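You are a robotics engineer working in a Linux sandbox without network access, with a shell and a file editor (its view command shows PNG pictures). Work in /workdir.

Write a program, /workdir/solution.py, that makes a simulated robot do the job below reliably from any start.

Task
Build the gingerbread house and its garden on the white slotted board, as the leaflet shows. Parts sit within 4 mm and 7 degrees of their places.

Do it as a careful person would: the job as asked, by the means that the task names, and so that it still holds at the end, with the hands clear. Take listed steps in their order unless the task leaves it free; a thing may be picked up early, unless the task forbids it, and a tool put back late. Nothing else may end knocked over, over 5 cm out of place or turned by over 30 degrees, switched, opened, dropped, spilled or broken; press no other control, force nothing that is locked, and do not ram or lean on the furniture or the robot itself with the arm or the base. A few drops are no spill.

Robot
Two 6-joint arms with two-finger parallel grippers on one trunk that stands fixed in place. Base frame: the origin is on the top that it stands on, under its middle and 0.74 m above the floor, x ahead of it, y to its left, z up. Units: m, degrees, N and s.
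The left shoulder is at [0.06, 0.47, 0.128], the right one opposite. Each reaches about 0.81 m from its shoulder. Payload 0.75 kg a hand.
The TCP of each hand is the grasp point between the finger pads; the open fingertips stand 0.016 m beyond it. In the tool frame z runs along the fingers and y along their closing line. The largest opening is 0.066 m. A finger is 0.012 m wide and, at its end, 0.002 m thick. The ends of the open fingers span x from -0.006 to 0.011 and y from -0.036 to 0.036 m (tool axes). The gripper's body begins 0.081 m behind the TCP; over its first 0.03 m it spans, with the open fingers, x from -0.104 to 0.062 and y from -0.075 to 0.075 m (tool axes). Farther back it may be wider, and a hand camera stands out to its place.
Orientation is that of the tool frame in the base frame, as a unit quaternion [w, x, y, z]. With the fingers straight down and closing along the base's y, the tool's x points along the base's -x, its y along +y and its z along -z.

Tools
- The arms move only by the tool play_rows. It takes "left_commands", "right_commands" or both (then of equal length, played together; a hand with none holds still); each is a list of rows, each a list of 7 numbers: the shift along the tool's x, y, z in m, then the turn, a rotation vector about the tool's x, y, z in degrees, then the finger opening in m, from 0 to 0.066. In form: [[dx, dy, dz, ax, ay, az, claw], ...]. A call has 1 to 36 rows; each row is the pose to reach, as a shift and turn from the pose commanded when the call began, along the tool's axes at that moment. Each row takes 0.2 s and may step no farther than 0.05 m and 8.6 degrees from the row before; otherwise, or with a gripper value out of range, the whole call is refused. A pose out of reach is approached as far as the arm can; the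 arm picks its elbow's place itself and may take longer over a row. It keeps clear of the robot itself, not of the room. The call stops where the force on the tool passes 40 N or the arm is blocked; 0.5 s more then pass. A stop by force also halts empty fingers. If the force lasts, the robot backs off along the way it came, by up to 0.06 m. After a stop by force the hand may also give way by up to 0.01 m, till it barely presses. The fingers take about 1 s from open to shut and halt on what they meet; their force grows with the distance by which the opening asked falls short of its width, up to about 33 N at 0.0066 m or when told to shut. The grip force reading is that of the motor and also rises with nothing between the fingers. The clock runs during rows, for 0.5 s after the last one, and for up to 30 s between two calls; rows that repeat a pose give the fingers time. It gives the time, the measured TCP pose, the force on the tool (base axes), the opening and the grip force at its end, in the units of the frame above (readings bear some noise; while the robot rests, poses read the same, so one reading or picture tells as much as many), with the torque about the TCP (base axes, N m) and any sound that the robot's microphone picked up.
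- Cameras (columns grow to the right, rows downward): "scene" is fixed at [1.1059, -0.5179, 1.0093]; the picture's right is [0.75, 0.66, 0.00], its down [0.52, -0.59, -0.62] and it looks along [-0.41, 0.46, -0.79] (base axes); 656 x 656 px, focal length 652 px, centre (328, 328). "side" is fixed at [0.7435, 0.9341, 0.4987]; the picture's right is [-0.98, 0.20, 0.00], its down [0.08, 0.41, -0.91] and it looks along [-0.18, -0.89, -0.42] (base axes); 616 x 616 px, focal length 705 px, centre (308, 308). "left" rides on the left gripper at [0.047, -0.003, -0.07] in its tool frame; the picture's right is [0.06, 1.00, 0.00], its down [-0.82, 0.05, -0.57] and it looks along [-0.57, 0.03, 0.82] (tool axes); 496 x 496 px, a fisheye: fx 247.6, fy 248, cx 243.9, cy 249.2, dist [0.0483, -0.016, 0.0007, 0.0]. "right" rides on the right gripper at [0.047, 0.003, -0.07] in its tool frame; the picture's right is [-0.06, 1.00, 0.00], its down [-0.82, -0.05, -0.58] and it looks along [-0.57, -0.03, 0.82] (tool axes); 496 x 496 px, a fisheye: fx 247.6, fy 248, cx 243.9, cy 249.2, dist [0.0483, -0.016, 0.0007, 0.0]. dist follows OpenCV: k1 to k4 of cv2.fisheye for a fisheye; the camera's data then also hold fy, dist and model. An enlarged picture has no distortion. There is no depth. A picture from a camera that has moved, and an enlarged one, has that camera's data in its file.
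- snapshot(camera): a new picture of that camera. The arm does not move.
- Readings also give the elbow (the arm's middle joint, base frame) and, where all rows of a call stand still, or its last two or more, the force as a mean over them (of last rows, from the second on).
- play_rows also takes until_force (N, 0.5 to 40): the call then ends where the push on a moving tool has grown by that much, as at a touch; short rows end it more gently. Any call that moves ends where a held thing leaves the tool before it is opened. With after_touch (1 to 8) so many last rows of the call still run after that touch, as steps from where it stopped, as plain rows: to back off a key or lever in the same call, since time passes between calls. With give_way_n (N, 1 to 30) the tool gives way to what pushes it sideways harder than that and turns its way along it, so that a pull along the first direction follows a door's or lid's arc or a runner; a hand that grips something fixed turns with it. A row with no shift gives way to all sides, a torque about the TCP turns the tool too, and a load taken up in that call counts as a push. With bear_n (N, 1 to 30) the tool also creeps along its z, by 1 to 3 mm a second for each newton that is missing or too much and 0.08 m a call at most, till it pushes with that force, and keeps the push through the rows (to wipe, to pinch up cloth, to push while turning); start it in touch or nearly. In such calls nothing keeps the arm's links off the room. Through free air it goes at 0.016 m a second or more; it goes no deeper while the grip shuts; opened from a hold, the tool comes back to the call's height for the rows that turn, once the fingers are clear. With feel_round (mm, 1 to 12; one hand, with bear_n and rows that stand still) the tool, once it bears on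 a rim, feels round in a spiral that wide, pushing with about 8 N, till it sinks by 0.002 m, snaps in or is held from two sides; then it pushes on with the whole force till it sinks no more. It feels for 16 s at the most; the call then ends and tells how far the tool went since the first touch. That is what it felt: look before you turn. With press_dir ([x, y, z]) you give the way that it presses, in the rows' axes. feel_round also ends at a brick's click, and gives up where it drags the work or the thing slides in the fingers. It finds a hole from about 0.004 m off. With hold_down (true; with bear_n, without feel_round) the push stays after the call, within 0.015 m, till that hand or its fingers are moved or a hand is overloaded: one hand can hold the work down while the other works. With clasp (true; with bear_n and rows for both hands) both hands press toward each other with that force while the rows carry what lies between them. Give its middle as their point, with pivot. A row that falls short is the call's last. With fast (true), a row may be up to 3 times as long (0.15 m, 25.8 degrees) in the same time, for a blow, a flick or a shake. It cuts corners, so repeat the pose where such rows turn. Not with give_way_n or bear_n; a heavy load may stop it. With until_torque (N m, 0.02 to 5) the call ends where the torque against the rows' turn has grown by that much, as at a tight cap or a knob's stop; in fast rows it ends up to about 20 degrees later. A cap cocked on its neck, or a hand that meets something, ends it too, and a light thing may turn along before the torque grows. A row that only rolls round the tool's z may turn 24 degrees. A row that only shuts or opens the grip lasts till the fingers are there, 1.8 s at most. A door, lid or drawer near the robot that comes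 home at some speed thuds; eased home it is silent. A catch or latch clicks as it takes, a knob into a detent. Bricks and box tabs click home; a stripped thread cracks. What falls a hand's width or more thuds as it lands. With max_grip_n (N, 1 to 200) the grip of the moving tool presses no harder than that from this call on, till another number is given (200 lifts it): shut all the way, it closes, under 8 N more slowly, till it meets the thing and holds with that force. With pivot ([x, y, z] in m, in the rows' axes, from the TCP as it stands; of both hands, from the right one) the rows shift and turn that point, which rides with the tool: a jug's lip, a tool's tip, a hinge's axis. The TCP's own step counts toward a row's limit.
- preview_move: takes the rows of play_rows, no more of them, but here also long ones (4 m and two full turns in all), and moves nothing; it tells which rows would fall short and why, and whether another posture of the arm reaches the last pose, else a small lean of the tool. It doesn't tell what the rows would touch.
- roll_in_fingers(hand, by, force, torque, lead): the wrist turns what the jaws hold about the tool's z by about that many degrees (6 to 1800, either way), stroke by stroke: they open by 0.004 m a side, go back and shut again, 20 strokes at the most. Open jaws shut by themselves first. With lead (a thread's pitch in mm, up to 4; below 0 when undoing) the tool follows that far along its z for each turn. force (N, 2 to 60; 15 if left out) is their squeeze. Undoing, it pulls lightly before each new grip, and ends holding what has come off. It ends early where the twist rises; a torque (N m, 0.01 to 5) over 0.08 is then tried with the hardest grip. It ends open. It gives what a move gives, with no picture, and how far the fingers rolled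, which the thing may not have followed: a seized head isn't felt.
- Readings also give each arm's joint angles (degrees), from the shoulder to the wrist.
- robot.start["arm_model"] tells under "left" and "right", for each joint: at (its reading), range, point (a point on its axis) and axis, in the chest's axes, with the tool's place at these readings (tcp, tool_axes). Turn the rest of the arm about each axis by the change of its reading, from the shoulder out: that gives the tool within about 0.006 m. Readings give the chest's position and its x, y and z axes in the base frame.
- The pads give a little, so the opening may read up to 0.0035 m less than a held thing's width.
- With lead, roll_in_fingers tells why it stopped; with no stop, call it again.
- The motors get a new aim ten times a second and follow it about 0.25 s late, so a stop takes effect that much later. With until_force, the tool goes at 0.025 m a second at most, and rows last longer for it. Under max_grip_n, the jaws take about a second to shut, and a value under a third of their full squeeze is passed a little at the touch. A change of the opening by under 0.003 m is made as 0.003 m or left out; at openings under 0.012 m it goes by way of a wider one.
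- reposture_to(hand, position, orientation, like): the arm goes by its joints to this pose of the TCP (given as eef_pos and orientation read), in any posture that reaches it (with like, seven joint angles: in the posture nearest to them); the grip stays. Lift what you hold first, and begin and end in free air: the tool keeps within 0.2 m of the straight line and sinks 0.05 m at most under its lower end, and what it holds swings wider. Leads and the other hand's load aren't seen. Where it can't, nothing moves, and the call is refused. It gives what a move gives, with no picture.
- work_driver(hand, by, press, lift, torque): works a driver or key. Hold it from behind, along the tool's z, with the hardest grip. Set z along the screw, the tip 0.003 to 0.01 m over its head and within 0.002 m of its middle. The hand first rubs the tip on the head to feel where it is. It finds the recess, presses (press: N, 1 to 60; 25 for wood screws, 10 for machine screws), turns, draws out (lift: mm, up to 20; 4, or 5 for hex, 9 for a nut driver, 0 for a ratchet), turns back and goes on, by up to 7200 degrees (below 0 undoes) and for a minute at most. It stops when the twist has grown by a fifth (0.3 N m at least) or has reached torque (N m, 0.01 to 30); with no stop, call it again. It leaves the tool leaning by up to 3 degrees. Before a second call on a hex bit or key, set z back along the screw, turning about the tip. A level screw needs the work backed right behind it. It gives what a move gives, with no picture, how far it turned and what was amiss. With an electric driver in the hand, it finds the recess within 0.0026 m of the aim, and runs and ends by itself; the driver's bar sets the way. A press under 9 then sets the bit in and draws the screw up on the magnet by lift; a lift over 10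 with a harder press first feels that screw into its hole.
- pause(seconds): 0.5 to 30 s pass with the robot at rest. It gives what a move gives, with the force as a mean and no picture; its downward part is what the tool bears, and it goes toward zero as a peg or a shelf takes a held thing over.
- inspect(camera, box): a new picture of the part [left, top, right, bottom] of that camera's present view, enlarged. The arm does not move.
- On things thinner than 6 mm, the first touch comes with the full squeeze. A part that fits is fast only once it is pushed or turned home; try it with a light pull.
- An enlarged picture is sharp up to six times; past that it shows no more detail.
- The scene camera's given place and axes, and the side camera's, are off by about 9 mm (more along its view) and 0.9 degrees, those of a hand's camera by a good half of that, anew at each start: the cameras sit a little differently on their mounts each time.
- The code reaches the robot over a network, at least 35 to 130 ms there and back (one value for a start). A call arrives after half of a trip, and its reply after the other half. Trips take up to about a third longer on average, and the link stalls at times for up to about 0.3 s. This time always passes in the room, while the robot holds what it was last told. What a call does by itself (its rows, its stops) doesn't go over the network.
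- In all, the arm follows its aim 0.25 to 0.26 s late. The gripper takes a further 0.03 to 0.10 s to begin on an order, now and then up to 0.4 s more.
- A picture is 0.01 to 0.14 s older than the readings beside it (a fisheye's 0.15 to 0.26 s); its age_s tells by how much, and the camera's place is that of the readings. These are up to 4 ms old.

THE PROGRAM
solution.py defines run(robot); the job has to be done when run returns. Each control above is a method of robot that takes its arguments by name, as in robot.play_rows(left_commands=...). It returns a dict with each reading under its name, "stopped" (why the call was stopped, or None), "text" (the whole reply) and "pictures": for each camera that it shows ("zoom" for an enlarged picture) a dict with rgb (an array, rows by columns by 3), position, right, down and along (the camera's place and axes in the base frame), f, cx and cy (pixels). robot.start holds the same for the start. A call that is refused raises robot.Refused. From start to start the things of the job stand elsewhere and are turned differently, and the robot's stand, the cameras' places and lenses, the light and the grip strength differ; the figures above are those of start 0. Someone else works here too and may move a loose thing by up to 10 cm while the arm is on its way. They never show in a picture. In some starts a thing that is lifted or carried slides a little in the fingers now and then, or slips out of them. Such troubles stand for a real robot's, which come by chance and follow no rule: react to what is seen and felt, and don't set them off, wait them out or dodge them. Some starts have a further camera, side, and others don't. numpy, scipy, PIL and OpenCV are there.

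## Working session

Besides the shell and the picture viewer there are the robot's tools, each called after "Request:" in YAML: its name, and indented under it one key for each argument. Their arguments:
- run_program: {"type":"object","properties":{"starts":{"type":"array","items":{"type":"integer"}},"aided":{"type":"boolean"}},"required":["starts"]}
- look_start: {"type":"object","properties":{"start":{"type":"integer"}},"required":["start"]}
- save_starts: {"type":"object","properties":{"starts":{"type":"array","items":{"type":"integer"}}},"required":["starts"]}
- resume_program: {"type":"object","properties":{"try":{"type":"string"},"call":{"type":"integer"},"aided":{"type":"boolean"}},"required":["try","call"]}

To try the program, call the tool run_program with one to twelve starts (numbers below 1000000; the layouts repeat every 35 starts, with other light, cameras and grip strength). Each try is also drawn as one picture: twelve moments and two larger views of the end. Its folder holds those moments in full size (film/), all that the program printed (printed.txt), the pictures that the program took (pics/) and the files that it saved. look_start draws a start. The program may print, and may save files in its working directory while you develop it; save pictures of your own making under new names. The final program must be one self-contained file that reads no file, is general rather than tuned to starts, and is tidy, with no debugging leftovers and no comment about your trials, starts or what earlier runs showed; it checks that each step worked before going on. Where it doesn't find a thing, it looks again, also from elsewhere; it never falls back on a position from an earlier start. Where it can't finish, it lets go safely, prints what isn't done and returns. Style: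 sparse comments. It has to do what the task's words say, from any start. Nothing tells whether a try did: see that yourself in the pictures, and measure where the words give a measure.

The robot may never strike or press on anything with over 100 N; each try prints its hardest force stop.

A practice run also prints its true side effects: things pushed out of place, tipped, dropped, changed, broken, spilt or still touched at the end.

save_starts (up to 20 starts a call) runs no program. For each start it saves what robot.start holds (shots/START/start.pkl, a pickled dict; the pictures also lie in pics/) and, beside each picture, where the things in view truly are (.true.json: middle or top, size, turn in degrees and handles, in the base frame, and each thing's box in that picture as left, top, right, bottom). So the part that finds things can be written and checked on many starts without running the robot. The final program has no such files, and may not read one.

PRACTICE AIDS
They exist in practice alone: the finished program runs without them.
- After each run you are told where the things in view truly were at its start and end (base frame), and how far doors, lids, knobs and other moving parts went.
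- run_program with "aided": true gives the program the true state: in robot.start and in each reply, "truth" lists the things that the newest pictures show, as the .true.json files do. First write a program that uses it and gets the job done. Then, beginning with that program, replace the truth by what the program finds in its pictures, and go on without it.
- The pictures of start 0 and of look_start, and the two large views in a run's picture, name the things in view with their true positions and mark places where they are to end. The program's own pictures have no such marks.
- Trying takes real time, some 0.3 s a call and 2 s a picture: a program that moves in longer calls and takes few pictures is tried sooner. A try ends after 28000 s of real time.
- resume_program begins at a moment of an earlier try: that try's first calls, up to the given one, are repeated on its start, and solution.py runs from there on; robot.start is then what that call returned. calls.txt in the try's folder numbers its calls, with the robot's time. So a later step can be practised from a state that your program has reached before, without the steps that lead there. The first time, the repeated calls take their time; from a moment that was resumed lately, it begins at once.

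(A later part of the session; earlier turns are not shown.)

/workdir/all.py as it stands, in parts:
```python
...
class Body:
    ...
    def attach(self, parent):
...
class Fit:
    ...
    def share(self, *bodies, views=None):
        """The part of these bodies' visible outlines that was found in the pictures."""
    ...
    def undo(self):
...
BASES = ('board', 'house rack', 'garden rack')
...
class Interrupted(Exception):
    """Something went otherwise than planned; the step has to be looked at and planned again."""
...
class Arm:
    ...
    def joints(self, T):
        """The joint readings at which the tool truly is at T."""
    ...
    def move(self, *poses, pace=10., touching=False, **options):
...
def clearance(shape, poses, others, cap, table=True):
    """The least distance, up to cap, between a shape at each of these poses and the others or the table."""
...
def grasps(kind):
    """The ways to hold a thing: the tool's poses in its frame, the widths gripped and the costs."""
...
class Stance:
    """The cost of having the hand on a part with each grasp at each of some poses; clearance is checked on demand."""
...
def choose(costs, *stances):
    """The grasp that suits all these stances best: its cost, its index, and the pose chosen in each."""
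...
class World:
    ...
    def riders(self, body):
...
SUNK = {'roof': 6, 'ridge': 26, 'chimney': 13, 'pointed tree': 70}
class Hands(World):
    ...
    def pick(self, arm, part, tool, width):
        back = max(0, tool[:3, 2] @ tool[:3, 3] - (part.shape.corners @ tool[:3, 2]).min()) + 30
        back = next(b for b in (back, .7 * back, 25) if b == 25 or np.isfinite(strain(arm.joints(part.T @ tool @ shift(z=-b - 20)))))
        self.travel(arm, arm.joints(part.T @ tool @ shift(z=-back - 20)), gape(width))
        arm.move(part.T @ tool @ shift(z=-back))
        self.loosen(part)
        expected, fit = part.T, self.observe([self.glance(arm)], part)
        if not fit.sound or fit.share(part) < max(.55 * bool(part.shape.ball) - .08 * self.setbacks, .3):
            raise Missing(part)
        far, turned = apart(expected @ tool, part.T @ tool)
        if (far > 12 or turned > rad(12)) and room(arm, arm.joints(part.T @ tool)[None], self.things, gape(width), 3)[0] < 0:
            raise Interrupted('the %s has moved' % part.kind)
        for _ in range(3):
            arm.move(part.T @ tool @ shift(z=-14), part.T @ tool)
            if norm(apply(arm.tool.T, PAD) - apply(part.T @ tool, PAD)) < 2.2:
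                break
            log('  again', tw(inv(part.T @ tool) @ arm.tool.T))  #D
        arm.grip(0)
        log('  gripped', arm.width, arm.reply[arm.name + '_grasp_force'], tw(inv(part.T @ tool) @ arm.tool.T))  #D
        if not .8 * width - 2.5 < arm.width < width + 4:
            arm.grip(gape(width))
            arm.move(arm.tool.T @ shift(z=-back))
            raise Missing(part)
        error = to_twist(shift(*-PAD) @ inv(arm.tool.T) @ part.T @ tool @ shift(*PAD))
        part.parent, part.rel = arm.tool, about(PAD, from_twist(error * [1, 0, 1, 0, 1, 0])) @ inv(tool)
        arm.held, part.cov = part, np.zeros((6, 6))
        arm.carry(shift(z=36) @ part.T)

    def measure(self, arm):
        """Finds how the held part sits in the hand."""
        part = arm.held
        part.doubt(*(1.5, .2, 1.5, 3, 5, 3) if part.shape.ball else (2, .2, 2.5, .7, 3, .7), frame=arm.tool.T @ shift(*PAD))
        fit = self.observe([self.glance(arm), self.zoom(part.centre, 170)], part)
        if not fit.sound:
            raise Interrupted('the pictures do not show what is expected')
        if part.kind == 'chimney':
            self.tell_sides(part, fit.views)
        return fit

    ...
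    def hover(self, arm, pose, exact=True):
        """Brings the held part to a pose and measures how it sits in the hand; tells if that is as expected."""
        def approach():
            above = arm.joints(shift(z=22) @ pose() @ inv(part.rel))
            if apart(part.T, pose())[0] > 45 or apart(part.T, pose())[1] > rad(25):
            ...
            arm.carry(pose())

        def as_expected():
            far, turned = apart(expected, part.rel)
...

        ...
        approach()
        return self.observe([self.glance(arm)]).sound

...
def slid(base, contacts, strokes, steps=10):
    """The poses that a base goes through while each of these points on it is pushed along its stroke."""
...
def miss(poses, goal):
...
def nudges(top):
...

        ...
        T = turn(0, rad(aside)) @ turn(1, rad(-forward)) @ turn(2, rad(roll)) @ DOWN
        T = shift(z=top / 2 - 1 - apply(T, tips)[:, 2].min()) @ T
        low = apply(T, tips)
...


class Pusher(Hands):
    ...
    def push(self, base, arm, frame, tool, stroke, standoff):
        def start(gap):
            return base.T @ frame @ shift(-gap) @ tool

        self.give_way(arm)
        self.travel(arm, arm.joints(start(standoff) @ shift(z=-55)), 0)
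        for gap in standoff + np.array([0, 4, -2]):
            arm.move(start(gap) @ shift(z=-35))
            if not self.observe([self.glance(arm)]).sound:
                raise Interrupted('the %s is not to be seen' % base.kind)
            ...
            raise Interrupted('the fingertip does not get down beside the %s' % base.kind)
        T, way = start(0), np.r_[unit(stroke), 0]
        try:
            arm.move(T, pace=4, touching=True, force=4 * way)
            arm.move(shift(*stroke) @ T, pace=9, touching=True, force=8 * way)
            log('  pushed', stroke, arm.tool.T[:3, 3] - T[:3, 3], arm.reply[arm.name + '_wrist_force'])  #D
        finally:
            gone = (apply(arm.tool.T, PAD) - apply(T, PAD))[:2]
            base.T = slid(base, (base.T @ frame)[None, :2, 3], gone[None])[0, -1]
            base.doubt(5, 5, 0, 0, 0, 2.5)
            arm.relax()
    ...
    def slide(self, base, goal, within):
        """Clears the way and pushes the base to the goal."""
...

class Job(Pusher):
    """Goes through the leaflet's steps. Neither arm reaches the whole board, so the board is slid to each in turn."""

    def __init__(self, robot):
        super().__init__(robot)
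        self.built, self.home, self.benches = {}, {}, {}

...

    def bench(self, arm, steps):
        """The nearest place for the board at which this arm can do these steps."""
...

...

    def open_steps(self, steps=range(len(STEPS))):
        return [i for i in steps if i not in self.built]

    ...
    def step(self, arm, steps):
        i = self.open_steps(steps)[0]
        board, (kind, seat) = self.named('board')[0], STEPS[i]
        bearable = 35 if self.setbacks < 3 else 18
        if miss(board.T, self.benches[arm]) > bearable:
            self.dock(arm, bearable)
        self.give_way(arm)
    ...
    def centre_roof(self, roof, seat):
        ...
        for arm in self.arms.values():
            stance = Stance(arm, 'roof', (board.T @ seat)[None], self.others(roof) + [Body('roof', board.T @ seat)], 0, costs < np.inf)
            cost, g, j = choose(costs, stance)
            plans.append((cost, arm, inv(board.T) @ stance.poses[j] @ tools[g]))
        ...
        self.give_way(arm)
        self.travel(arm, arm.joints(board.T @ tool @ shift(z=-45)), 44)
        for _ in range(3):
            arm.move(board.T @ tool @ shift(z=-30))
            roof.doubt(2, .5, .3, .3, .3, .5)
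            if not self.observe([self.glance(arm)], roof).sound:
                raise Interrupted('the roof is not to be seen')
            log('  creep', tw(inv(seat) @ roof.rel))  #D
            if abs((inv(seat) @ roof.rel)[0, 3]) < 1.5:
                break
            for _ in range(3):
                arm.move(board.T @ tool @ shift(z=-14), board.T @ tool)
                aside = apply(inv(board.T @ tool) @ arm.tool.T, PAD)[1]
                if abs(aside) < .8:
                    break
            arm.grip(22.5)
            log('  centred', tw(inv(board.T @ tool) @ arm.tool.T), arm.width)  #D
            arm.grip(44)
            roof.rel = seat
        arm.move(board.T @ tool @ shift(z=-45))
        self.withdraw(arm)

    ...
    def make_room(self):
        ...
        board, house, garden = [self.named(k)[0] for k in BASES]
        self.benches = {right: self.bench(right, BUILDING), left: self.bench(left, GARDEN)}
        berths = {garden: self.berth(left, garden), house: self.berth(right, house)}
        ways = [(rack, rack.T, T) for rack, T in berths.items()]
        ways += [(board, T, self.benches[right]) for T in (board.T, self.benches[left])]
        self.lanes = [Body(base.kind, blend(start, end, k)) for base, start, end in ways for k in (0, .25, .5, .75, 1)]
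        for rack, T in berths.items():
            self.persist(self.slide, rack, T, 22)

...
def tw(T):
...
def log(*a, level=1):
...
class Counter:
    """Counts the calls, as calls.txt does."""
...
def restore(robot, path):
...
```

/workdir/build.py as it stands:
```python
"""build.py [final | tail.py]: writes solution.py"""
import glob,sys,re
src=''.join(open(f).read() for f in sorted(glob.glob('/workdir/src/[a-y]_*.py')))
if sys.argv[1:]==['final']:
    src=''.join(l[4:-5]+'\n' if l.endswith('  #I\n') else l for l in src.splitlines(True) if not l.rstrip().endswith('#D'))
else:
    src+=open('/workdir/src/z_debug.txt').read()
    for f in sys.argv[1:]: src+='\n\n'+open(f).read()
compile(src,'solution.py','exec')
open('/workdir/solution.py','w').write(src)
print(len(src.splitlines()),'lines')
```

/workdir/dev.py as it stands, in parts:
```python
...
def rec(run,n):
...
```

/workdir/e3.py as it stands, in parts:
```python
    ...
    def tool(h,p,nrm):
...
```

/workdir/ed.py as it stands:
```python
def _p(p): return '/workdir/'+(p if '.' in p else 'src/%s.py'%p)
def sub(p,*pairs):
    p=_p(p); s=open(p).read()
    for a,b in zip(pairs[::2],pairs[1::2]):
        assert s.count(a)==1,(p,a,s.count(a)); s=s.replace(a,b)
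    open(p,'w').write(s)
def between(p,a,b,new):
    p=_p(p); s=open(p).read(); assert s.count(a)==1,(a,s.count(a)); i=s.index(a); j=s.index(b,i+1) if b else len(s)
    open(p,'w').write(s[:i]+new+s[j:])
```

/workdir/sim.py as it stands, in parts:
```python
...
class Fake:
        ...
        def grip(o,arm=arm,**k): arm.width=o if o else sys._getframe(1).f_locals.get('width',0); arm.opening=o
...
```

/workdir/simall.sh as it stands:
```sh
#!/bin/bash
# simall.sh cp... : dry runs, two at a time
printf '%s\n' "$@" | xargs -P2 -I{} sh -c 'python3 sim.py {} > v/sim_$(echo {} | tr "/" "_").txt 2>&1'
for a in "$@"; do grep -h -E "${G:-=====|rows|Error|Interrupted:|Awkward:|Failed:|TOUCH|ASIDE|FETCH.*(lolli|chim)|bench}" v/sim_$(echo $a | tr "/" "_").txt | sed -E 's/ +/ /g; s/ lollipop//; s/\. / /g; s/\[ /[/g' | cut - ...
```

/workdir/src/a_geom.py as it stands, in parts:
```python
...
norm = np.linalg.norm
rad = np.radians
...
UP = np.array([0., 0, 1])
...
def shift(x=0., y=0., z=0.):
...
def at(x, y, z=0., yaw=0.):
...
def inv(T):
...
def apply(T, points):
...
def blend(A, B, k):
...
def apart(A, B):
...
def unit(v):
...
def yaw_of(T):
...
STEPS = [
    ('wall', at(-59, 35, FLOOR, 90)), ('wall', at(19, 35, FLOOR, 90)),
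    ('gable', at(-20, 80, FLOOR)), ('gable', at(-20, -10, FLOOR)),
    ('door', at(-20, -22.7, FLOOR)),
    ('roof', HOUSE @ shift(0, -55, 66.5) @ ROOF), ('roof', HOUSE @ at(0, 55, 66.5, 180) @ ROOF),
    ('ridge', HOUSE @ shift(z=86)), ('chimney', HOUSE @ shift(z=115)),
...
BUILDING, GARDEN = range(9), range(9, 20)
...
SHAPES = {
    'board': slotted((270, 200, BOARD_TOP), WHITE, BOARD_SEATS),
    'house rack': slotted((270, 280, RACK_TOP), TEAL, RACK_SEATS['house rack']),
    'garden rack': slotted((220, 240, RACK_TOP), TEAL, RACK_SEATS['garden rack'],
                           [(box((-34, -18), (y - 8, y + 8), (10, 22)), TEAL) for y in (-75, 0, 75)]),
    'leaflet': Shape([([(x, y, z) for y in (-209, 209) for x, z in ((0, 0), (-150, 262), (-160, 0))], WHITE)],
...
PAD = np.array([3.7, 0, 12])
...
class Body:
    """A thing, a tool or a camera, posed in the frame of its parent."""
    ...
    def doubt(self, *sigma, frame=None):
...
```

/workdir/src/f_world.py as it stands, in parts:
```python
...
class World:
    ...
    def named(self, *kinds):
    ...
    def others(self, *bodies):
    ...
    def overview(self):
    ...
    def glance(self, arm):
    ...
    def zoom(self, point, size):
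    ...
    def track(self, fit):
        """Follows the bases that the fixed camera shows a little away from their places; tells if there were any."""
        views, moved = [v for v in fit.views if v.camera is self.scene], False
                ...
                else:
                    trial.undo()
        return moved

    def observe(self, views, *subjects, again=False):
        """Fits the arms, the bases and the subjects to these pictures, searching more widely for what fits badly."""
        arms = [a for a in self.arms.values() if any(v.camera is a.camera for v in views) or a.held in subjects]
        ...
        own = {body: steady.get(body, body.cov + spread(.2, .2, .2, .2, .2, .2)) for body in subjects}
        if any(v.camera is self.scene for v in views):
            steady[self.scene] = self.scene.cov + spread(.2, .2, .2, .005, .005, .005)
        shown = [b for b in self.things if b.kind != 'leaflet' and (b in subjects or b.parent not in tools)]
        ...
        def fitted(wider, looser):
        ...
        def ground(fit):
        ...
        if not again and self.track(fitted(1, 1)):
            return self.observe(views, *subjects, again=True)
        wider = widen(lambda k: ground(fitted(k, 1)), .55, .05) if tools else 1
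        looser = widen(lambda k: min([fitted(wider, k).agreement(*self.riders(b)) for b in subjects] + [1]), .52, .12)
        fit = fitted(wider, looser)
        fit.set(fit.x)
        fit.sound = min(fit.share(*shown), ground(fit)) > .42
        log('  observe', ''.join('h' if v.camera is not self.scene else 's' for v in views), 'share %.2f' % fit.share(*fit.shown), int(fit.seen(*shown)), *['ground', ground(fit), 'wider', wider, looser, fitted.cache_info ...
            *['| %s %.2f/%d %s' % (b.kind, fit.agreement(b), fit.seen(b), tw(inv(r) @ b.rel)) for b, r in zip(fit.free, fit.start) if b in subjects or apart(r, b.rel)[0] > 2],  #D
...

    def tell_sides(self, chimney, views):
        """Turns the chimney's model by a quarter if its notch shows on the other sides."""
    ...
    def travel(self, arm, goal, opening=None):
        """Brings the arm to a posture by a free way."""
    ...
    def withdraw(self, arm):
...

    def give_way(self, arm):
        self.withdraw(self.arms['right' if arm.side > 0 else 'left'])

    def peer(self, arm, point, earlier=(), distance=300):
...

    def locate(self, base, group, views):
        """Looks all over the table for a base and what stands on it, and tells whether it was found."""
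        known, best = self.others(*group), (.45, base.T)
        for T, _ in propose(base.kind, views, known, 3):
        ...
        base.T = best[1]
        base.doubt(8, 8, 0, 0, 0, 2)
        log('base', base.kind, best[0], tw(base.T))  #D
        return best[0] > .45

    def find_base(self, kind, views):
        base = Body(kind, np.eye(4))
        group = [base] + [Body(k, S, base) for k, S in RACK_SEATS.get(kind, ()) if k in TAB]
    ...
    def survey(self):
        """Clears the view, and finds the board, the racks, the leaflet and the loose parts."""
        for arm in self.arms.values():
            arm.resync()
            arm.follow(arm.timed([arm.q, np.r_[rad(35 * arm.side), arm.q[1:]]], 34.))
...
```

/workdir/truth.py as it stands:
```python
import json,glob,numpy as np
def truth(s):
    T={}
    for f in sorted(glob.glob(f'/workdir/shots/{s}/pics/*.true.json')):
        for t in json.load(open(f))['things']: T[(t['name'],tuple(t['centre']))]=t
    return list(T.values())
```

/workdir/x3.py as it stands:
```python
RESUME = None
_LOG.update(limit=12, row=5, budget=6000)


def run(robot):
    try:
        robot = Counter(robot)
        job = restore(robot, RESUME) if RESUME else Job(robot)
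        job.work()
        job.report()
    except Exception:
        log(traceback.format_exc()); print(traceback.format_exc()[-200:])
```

```bash
cd /workdir && cat > p.py <<'E'
from ed import *
sub('f_world',
'''        """Follows the bases that the fixed camera shows a little away from their places; tells if there were any."""''',
'''        """Follows the bases that the fixed camera shows away from their places; tells if there were any."""''',
'''                else:
                    trial.undo()
        return moved
''','''                else:
                    trial.undo()
                    moved |= share < .45 and self.locate(base, group, [self.overview()], .6)
        return moved
''',
'''        if any(v.camera is self.scene for v in views):
            steady''','''        if any(v.camera is self.scene for v in views):
            steady''',
'''            return self.observe(views, *subjects, again=True)
        wider''','''            return self.observe(views, *subjects, again=True)
        if not again and self.scene not in steady and ground(fitted(1, 1)) < .55:
            # A hand's camera alone cannot tell whether the arm or a base is out of place.
            log('  doubt', ground(fitted(1, 1)))  #D
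            self.observe([self.overview()])
            return self.observe(views, *subjects, again=True)
        wider''',
'''    def tell_sides(''','''    def verify(self, views, *subjects):
        """Observes before a hand closes in, which it must not do if a base has been moved since the plan was made."""
        expected = {base: base.T for base in self.named(*BASES)}
        fit = self.observe(views, *subjects)
        for base, T in expected.items():
            if apart(base.T, T)[0] > 12:
                raise Interrupted('the %s has been moved' % base.kind)
        return fit

    def tell_sides(''',
'''    def give_way(self, arm):
        self.withdraw(self.arms['right' if arm.side > 0 else 'left'])
''','''    def fellow(self, arm):
        return self.arms['right' if arm.side > 0 else 'left']

    def give_way(self, arm):
        self.withdraw(self.fellow(arm))
''',
'''    def locate(self, base, group, views):''','''    def locate(self, base, group, views, enough=.45):''',
'''self.others(*group), (.45, base.T)''','''self.others(*group), (enough, base.T)''',
'''        base.doubt(8, 8, 0, 0, 0, 2)
        log('base', base.kind, best[0], tw(base.T))  #D
        return best[0] > .45
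''','''        log('base', base.kind, best[0], tw(base.T))  #D
        if best[0] > enough:
            base.doubt(8, 8, 0, 0, 0, 2)
        return best[0] > enough
''')
sub('g_hands',
'''expected, fit = part.T, self.observe([self.glance(arm)], part)''','''expected, fit = part.T, self.verify([self.glance(arm)], part)''',
'''        fit = self.observe([self.glance(arm), self.zoom(part.centre, 170)], part)''','''        fit = self.verify([self.glance(arm), self.zoom(part.centre, 170)], part)''',
'''        return self.observe([self.glance(arm)]).sound''','''        return self.verify([self.glance(arm)]).sound''')
sub('h_push','top / 2 - 1 - apply','top / 2 - 2.5 - apply',
'''            if not self.observe([self.glance(arm)]).sound:''','''            if not self.verify([self.glance(arm)]).sound:''',
'''            return base.T @ frame @ shift(-gap) @ tool

''','''            return base.T @ frame @ shift(-gap) @ tool

        def behind(far):
            return apply(T, PAD) + far * way - apply(arm.tool.T, PAD)

''',
'''        T, way = start(0), np.r_[unit(stroke), 0]
        try:
            arm.move(T, pace=4, touching=True, force=4 * way)
            arm.move(shift(*stroke) @ T, pace=9, touching=True, force=8 * way)
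''','''        T, way, lead = start(0), np.r_[unit(stroke), 0], np.zeros(3)
        try:
            arm.move(T, pace=4, touching=True, force=4 * way - 1.5 * UP)
            # The soft arm trails and rises under the load, so each leg is led by what the last one left.
            for far in (min(norm(stroke), 25), norm(stroke), norm(stroke)):
                if behind(far) @ way > 3:
                    arm.move(shift(*far * way + lead) @ T, pace=9, touching=True, force=8 * way - 2.5 * UP)
                    lead = np.clip(lead + behind(far), (-14, -14, -5), (14, 14, 0))
                    log('  leg', far, behind(far), lead, arm.reply[arm.name + '_wrist_force'])  #D
''',
'''            gone = (apply(arm.tool.T, PAD) - apply(T, PAD))[:2]
            base.T = slid(base, (base.T @ frame)[None, :2, 3], gone[None])[0, -1]
''','''            base.T = slid(base, (base.T @ frame)[None, :2, 3], -behind(0)[None, :2])[0, -1]
''')
between('i_job','    def bench(','    def open_steps','''    def bench(self, arm, rack, steps):
        """The nearest place for the board at which this arm can do these steps with reach to spare."""
        board, leaflet = self.named('board')[0], self.named('leaflet')
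        (x0, y0), square = board.T[:2, 3], at(0, 0, 0, 90 * round(yaw_of(board.T) / rad(90)))
        farthest = OUTERMOST - rack.shape.high[1] - 30 - apply(square, board.shape.corners)[:, 1].max()
        best = (np.inf, None)
        for y in arm.side * np.arange(farthest, 100, -20)[::-1]:
            for x in np.arange(min(max(425, x0 - .45 * abs(y - y0)), 555), 560, 5):
                place = shift(x, y) @ square
                way = np.array([blend(board.T, place, k) for k in np.linspace(.3, 1, 8)])
                if clearance(board.shape, way, leaflet, 20, table=False).min() > 12:
                    break
            T = shift(*18 * unit((place - arm.base)[:2, 3])) @ place
            things, worst = [Body('board', T)] + leaflet + [Body(k, T @ S) for k, S in STEPS], 0
            for i in steps:
                kind, S = STEPS[i]
                costs = grasps(kind)[2]
                stance = Stance(arm, kind, (T @ S)[None], things[:i + 1 + len(leaflet)], SUNK.get(kind, 14) + 25, costs < 4)
                worst = max(worst, choose(costs, stance)[0])
                if worst == np.inf:
                    break
            best = min(best, (min(worst, 99) - abs(y) / 1000, place), key=lambda b: b[0])
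            if worst < 5.6:
                break
        log('bench', arm.name, best[0], tw(best[1]))  #D
        return best[1]

    def berth(self, arm, rack):
        """Where the rack leaves room for the board at this arm's bench."""
        edge = (apply(self.benches[arm], SHAPES['board'].corners)[:, 1] * arm.side).max()
        dy = arm.side * max(min(edge + 38 + rack.shape.high[1], OUTERMOST) - arm.side * rack.T[1, 3], 0)
        x = np.clip(465, rack.T[0, 3] - .4 * abs(dy), rack.T[0, 3] + .2 * abs(dy))
        return at(x, rack.T[1, 3] + dy, 0, np.degrees(yaw_of(rack.T)) * .3)

    def dock(self, arm, bearable=35):
        """Slides the board to this arm's bench. Where no finger can push it the rest of the way, it goes back and comes anew."""
        board, bench, rack = self.named('board')[0], self.benches[arm], self.racks[arm]
        self.slide(rack, self.berths[rack], 25)
        self.slide(board, bench, 15)
        for back in (shift(.3 * (bench - board.T)[0, 3], -130 * arm.side) @ bench, self.benches[self.fellow(arm)]):
            if miss(board.T, bench) > bearable:
                self.slide(board, back, 30)
                self.slide(board, bench, 15)

''')
sub('i_job',
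'''class Job(Pusher):''','''# A rack whose middle lies no farther to the side than the arms' feet stays on the table.
OUTERMOST = 520


class Job(Pusher):''',
'self.built, self.home, self.benches = {}, {}, {}','self.built, self.home, self.racks, self.benches, self.berths = {}, {}, {}, {}, {}',
'''        board, (kind, seat) = self.named('board')[0], STEPS[i]
        bearable = 35 if self.setbacks < 3 else 18
        if miss(board.T, self.benches[arm]) > bearable:
''','''        board, rack, (kind, seat) = self.named('board')[0], self.racks[arm], STEPS[i]
        bearable = 35 if self.setbacks < 3 else 18
        if miss(board.T, self.benches[arm]) > bearable or miss(rack.T, self.berths[rack]) > bearable + 15:
''',
'''        self.benches = {right: self.bench(right, BUILDING), left: self.bench(left, GARDEN)}
        berths = {garden: self.berth(left, garden), house: self.berth(right, house)}
        ways = [(rack, rack.T, T) for rack, T in berths.items()]
''','''        self.racks = {left: garden, right: house}
        self.benches = {right: self.bench(right, house, BUILDING), left: self.bench(left, garden, GARDEN)}
        self.berths = {rack: self.berth(arm, rack) for arm, rack in self.racks.items()}
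        ways = [(rack, rack.T, T) for rack, T in self.berths.items()]
''','for rack, T in berths.items():\n','for rack, T in self.berths.items():\n',
'''            stance = Stance(arm, 'roof', (board.T @ seat)[None], self.others(roof) + [Body('roof', board.T @ seat)], 0, costs < np.inf)
''','''            stance = Stance(arm, 'roof', (board.T @ seat @ shift(z=3))[None], others, 0, costs < np.inf)
''',
'''        for arm in self.arms.values():
            stance = ''','''        others = self.others(roof) + [Body('roof', board.T @ seat)]
        for arm in self.arms.values():
            stance = ''')
between('i_job','''        self.travel(arm, arm.joints(board.T @ tool @ shift(z=-45)), 44)''','''        arm.move(board.T @ tool @ shift(z=-45))
''','''        self.travel(arm, arm.joints(board.T @ tool @ shift(z=-45)), 44)
        for squeezes in range(4):
            arm.move(board.T @ tool @ shift(z=-30))
            arm.grip(44)
            roof.doubt(2.5, .5, .3, .3, .3, .5)
            if not self.verify([self.glance(arm)], roof).sound:
                raise Interrupted('the roof is not to be seen')
            log('  creep', tw(inv(seat) @ roof.rel))  #D
            if abs((inv(seat) @ roof.rel)[0, 3]) < 1.5 or squeezes == 3:
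                break
            for _ in range(3):
                arm.move(board.T @ tool @ shift(z=-14), board.T @ tool)
                _, aside, deeper = apply(inv(board.T @ tool) @ arm.tool.T, PAD) - PAD
                if abs(aside) < .8 and deeper < 2.5:
                    break
            arm.grip(20.5)
            log('  centred', tw(inv(board.T @ tool) @ arm.tool.T), arm.width)  #D
            arm.grip(29)
            roof.rel = seat
''')
E
python3 p.py && python3 build.py x3.py && sed -n '/def audit/,/views += /p' src/f_world.py; grep -n "def doubt" -A12 src/a_geom.py; cat sim.py
```

```text
2593 lines
    def audit(self, closer=()):
        """Looks the table over, and takes what is not in its place as lost."""
        views = [self.overview()]
        fit = self.observe(views)
        for base in self.named(*BASES):
            if fit.share(*self.riders(base)) < .55:
                base.doubt(20, 20, 0, 0, 0, 4)
                if self.observe(views, base).share(*self.riders(base)) < .5:
                    self.locate(base, self.riders(base), views)
        views += [*closer] + [self.zoom(b.centre + 15 * UP, 2.7 * b.shape.radius) for b in self.named(*BASES)]
332:    def doubt(self, *sigma, frame=None):
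333-        A = np.eye(6) if frame is None else adjoint(inv(self.T @ shift(*self.pivot)) @ frame)
334-        self.cov = self.cov + A @ spread(*sigma) @ A.T
335-
336-    def frozen(self):
337-        twin = Body(self.kind, self.T, None, self.shape)
338-        twin.margin = self.margin
339-        return twin
340-
341-    def line(self):
342-        return [self] + ([] if self.parent is None else self.parent.line())
343-
344-    def distance(self, points):
# kinematic dry run: sim.py START | checkpoint.pkl
from dev import *
class Fake:
    class Refused(Exception): pass
    def __init__(s,n): s.start=start(n)
def perfect(job):
    rows=[0]
    class F:
        sound=True; views=[0,0]
        def share(s,*a,**k): return 1.
        def seen(s,*a,**k): return 99
    job.observe=lambda *a:F(); job.glance=job.overview=job.zoom=lambda *a:None; job.robot.n=0; job.lost=[]
    def lose(p):
        if p.parent is None:
            T=p.T; d=T[:3,2]*[1,1,0]
            if p.kind in LOLLIPOPS: p.T=shift(*apply(T,(0,0,STICK))[:2],BALL)@turn(2,np.arctan2(d[1],d[0]))@turn(1,rad(80.3))@shift(z=-STICK)
            else: p.T=shift(*T[:2,3])@turn(2,yaw_of(T))
    job.lose=lose; job.hunt=lambda *a:None; job.tell_sides=job.audit=lambda *a:None; job.inspect=lambda a,*k:job.withdraw(a); job.persist=lambda f,*a:f(*a)
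    for arm in job.arms.values():
        def follow(path,opening=None,touching=False,force=None,arm=arm):
            if not touching:
                c=room(arm,np.array(path),job.others(arm.held),arm.width if opening is None else opening,5,arm.held)[3:]
                if len(c) and c.min()<0: print('      TOUCH %.1f'%c.min(),c.argmin(),len(c),traceback.extract_stack()[-3].name)
            rows[0]+=len(path); arm.locate(np.array(path[-1])); arm.aim=arm.q
            if opening is not None: arm.opening=opening; arm.width=arm.width if arm.held else opening
        def grip(o,arm=arm,**k): arm.width=o if o else sys._getframe(1).f_locals.get('width',0); arm.opening=o
        arm.follow=follow; arm.grip=grip; arm.in_step=True
    return rows
import dev
_log=dev.log
def _flog(*a,level=1):
    if level==1 and str(a[0])[:2]!='  ' and a[0]!='RESULT' or a[0]=='  detour': _log(*a)
dev.log=_flog
for a in sys.argv[1:]:
    print('=====',a)
    if a.isdigit():
        job=Job(Fake(int(a))); B=job.things=true_world(int(a)); B.append(Body('leaflet',at(min(300,B[0].T[0,3]-160),0)))
        h,g=[job.named(k)[0] for k in RACK_SEATS]
        B+=[Body('roof',h.T@at(90,-70,14,70),h),Body('roof',h.T@at(110,80,14,10),h),Body('chimney',h.T@at(20,-40,14,30),h),Body('blue lollipop',g.T@at(-26,0,5),g),
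            Body('red lollipop',g.T@at(0,170,2.7,100)@turn(1,rad(81))),Body('green lollipop',g.T@at(-130,0,2.7,10)@turn(1,rad(-81)))]
        job.home={b:b.T for b in job.named(*BASES)}
    else: job=restore(Counter(Fake(0)),a)
    rows=perfect(job); job.sits=lambda p,S: astray(p,job.named('board')[0].T@S)[0]<9
    if os.environ.get('FAST'):
        def step(arm,steps):
            i=job.open_steps(steps)[0]; k,S=STEPS[i]; b=job.named('board')[0]
            if i in (0,9): print('   AT', round(float(miss(b.T,job.benches[arm]))), tw(b.T)[[0,1,5]]-tw(job.benches[arm])[[0,1,5]])
            p=([p for p in job.named(k) if p not in job.built.values()]+[Body(k,S)])[0]; p.parent,p.rel=b,S; job.built[i]=p
        job.step=step
    if os.environ.get('NOISE'):
        rng=np.random.default_rng(int(os.environ['NOISE'])+int(a) if a.isdigit() else 0); push=job.push
        def noisy(base,arm,frame,tool,stroke,standoff):
            n=(base.T@frame)[:2,0]; k=norm(stroke)/180; push(base,arm,frame,tool,stroke,standoff)
            lat=stroke-n*(stroke@n)
            base.T=shift(*(-.2*lat-.05*stroke+k*rng.normal(0,7)*np.array([-n[1],n[0]])))@base.T@turn(2,rad(rng.normal(0,5)*k))
        job.push=noisy
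    try: job.work()
    except Exception: print(traceback.format_exc()[-700:])
    print('rows',rows,[round(float(apart(b.T,job.home[b])[0])) for b in job.home],[round(float(miss(b.T,job.home[b]))) for b in job.home])
```

```bash
cd /workdir && cat > t52.py <<'E'
from dev import *
class Fake:
    class Refused(Exception): pass
    def __init__(s,n): s.start=start(n)
for run,n in (('024_start210',16),('024_start209',13)):
    job=restore(Counter(Fake(0)),'runs/%s/cp_survey.pkl'%run)
    V,B,A,d=rec(run,n)
    for b,p in zip(B,d['parents']):
        if p>=0: b.attach(B[p])
        b.doubt(.5,.5,0,0,0,.1)
    job.things=B; job.scene.T=V[1].camera.T; V[1].camera=job.scene; job.overview=lambda:V[1]
    t=time.time(); before={b:b.T for b in job.named(*BASES)}
    f=job.observe([V[1]]); print(time.time()-t,[(b.kind,tw(inv(T)@b.T),round(f.share(*job.riders(b)),2)) for b,T in before.items()])
E
python3 t52.py; FAST=1 NOISE=100 G='=====|rows|Error|Interrupted:|Awkward:|Failed:|TOUCH|AT |bench ' ./simall.sh runs/024_start2{06,07,09,10,38,08}/cp_survey.pkl runs/022_start{199,201}/cp_survey.pkl | paste -sd' ' | sed 's/=====/\n/g' | cut -c1-420
```

```text
   0    observe s share 0.88 1206 rec None
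0.4883451461791992 [('garden rack', array([ 0.1, -0. ,  0. ,  0. ,  0. , -0. ]), np.float64(0.92)), ('house rack', array([ 0., -0.,  0.,  0.,  0., -0.]), np.float64(0.79)), ('board', array([ 0.1, -0. ,  0. ,  0. ,  0. , -0. ]), np.float64(0.95))]
   1    track garden rack 0.41 0.41 [-0.3 -0.2  0.   0.   0.   0.2]
   3  base garden rack 0.92 [460.5 354.7   0.    0.    0.   -1.1]
   3    observe s share 0.93 1060 rec None
3.264031410217285 [('garden rack', array([ -0.4, -81.7,   0. ,   0. ,   0. ,  -0.1]), np.float64(0.92)), ('house rack', array([-0.1,  0.2,  0. ,  0. ,  0. , -0. ]), np.float64(0.9)), ('board', array([ 0.1,  0.1,  0. ,  0. ,  0. , -0. ]), np.float64(0.98))]

 runs/024_start206/cp_survey.pkl  0 bench right 3.26 [443.1 -115 0 0 0 -90 ]  4 bench left 4.32 [425 175 0 0 0 -90.]  AT 14 [11.4 5.5 2.4]  AT 14 [6.1 2.5 -4.7] rows [985] [8, 5, 2] [13, 8, 23] 
 runs/024_start207/cp_survey.pkl  3 bench right 5.17 [475 -250 0 0 0 180.]  16 bench left 5.12 [465 270 0 0 0 180.]  AT 11 [10.2 2.8 0 ]  AT 7 [3.1 -3.3 -2.3] rows [1855] [12, 15, 18] [12, 33, 27] 
 runs/024_start209/cp_survey.pkl  2 bench right 5.36 [425 -195 0 0 0 90.]  14 bench left 2.47 [425 195 0 0 0 90.]  AT 8 [4.4 -0.9 -2.4]  AT 10 [-1.4 -9.4 -0.4] rows [1324] [9, 7, 4] [13, 7, 4] 
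 runs/024_start210/cp_survey.pkl  2 bench right 3.68 [517.8 -170 0 0 0 0 ]  13 bench left 3.07 [470.9 250 0 0 0 0 ]  AT 7 [4.8 -3.2 -1.5]  TOUCH -1.6 0 2 push  AT 3 [1.6 -2 -0.6] rows [1185] [12, 19, 3] [26, 30, 28] 
 runs/024_start238/cp_survey.pkl  0 bench right 3.82 [455.8 -115 0 0 0 -90 ]  2 bench left 2.61 [434.2 215 0 0 0 -90 ]  AT 7 [1 6.1 -1.6]  AT 30 [29 -7.6 -0.2] rows [1239] [4, 12, 4] [36, 17, 19] 
 runs/024_start208/cp_survey.pkl  0 bench right 2.78 [437.9 -110 0 0 0 0 ]  5 bench left 5.04 [459.5 210 0 0 0 0 ]  AT 7 [-0.2 7.1 -0.4]  AT 9 [1.5 -8.6 -0.9] rows [1013] [11, 8, 8] [22, 9, 9] 
 runs/022_start199/cp_survey.pkl  2 bench right 3.71 [445 -230 0 -0 -0 -180.]  12 bench left 5.12 [480 230 0 -0 -0 -180.]  AT 14 [13.4 -3 359.5]  AT 12 [10.8 -4.2 358.9] rows [1297] [17, 16, 10] [20, 21, 10] 
 runs/022_start201/cp_survey.pkl  1 bench right 4.73 [455 -210 0 -0 -0 -180.]  5 bench left 5.14 [450 190 0 -0 -0 -180.]  AT 5 [3.1 -1.6 358.6]  AT 9 [1.9 -8.4 0.9] rows [1222] [17, 14, 11] [17, 17, 15]
```

```bash
cd /workdir && rm -rf src_bak8 && cp -r src src_bak8 && python3 build.py x3.py && df -h /workdir | tail -1
```

```text
2593 lines
/dev/vda        252G   12G   70G  15% /
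```

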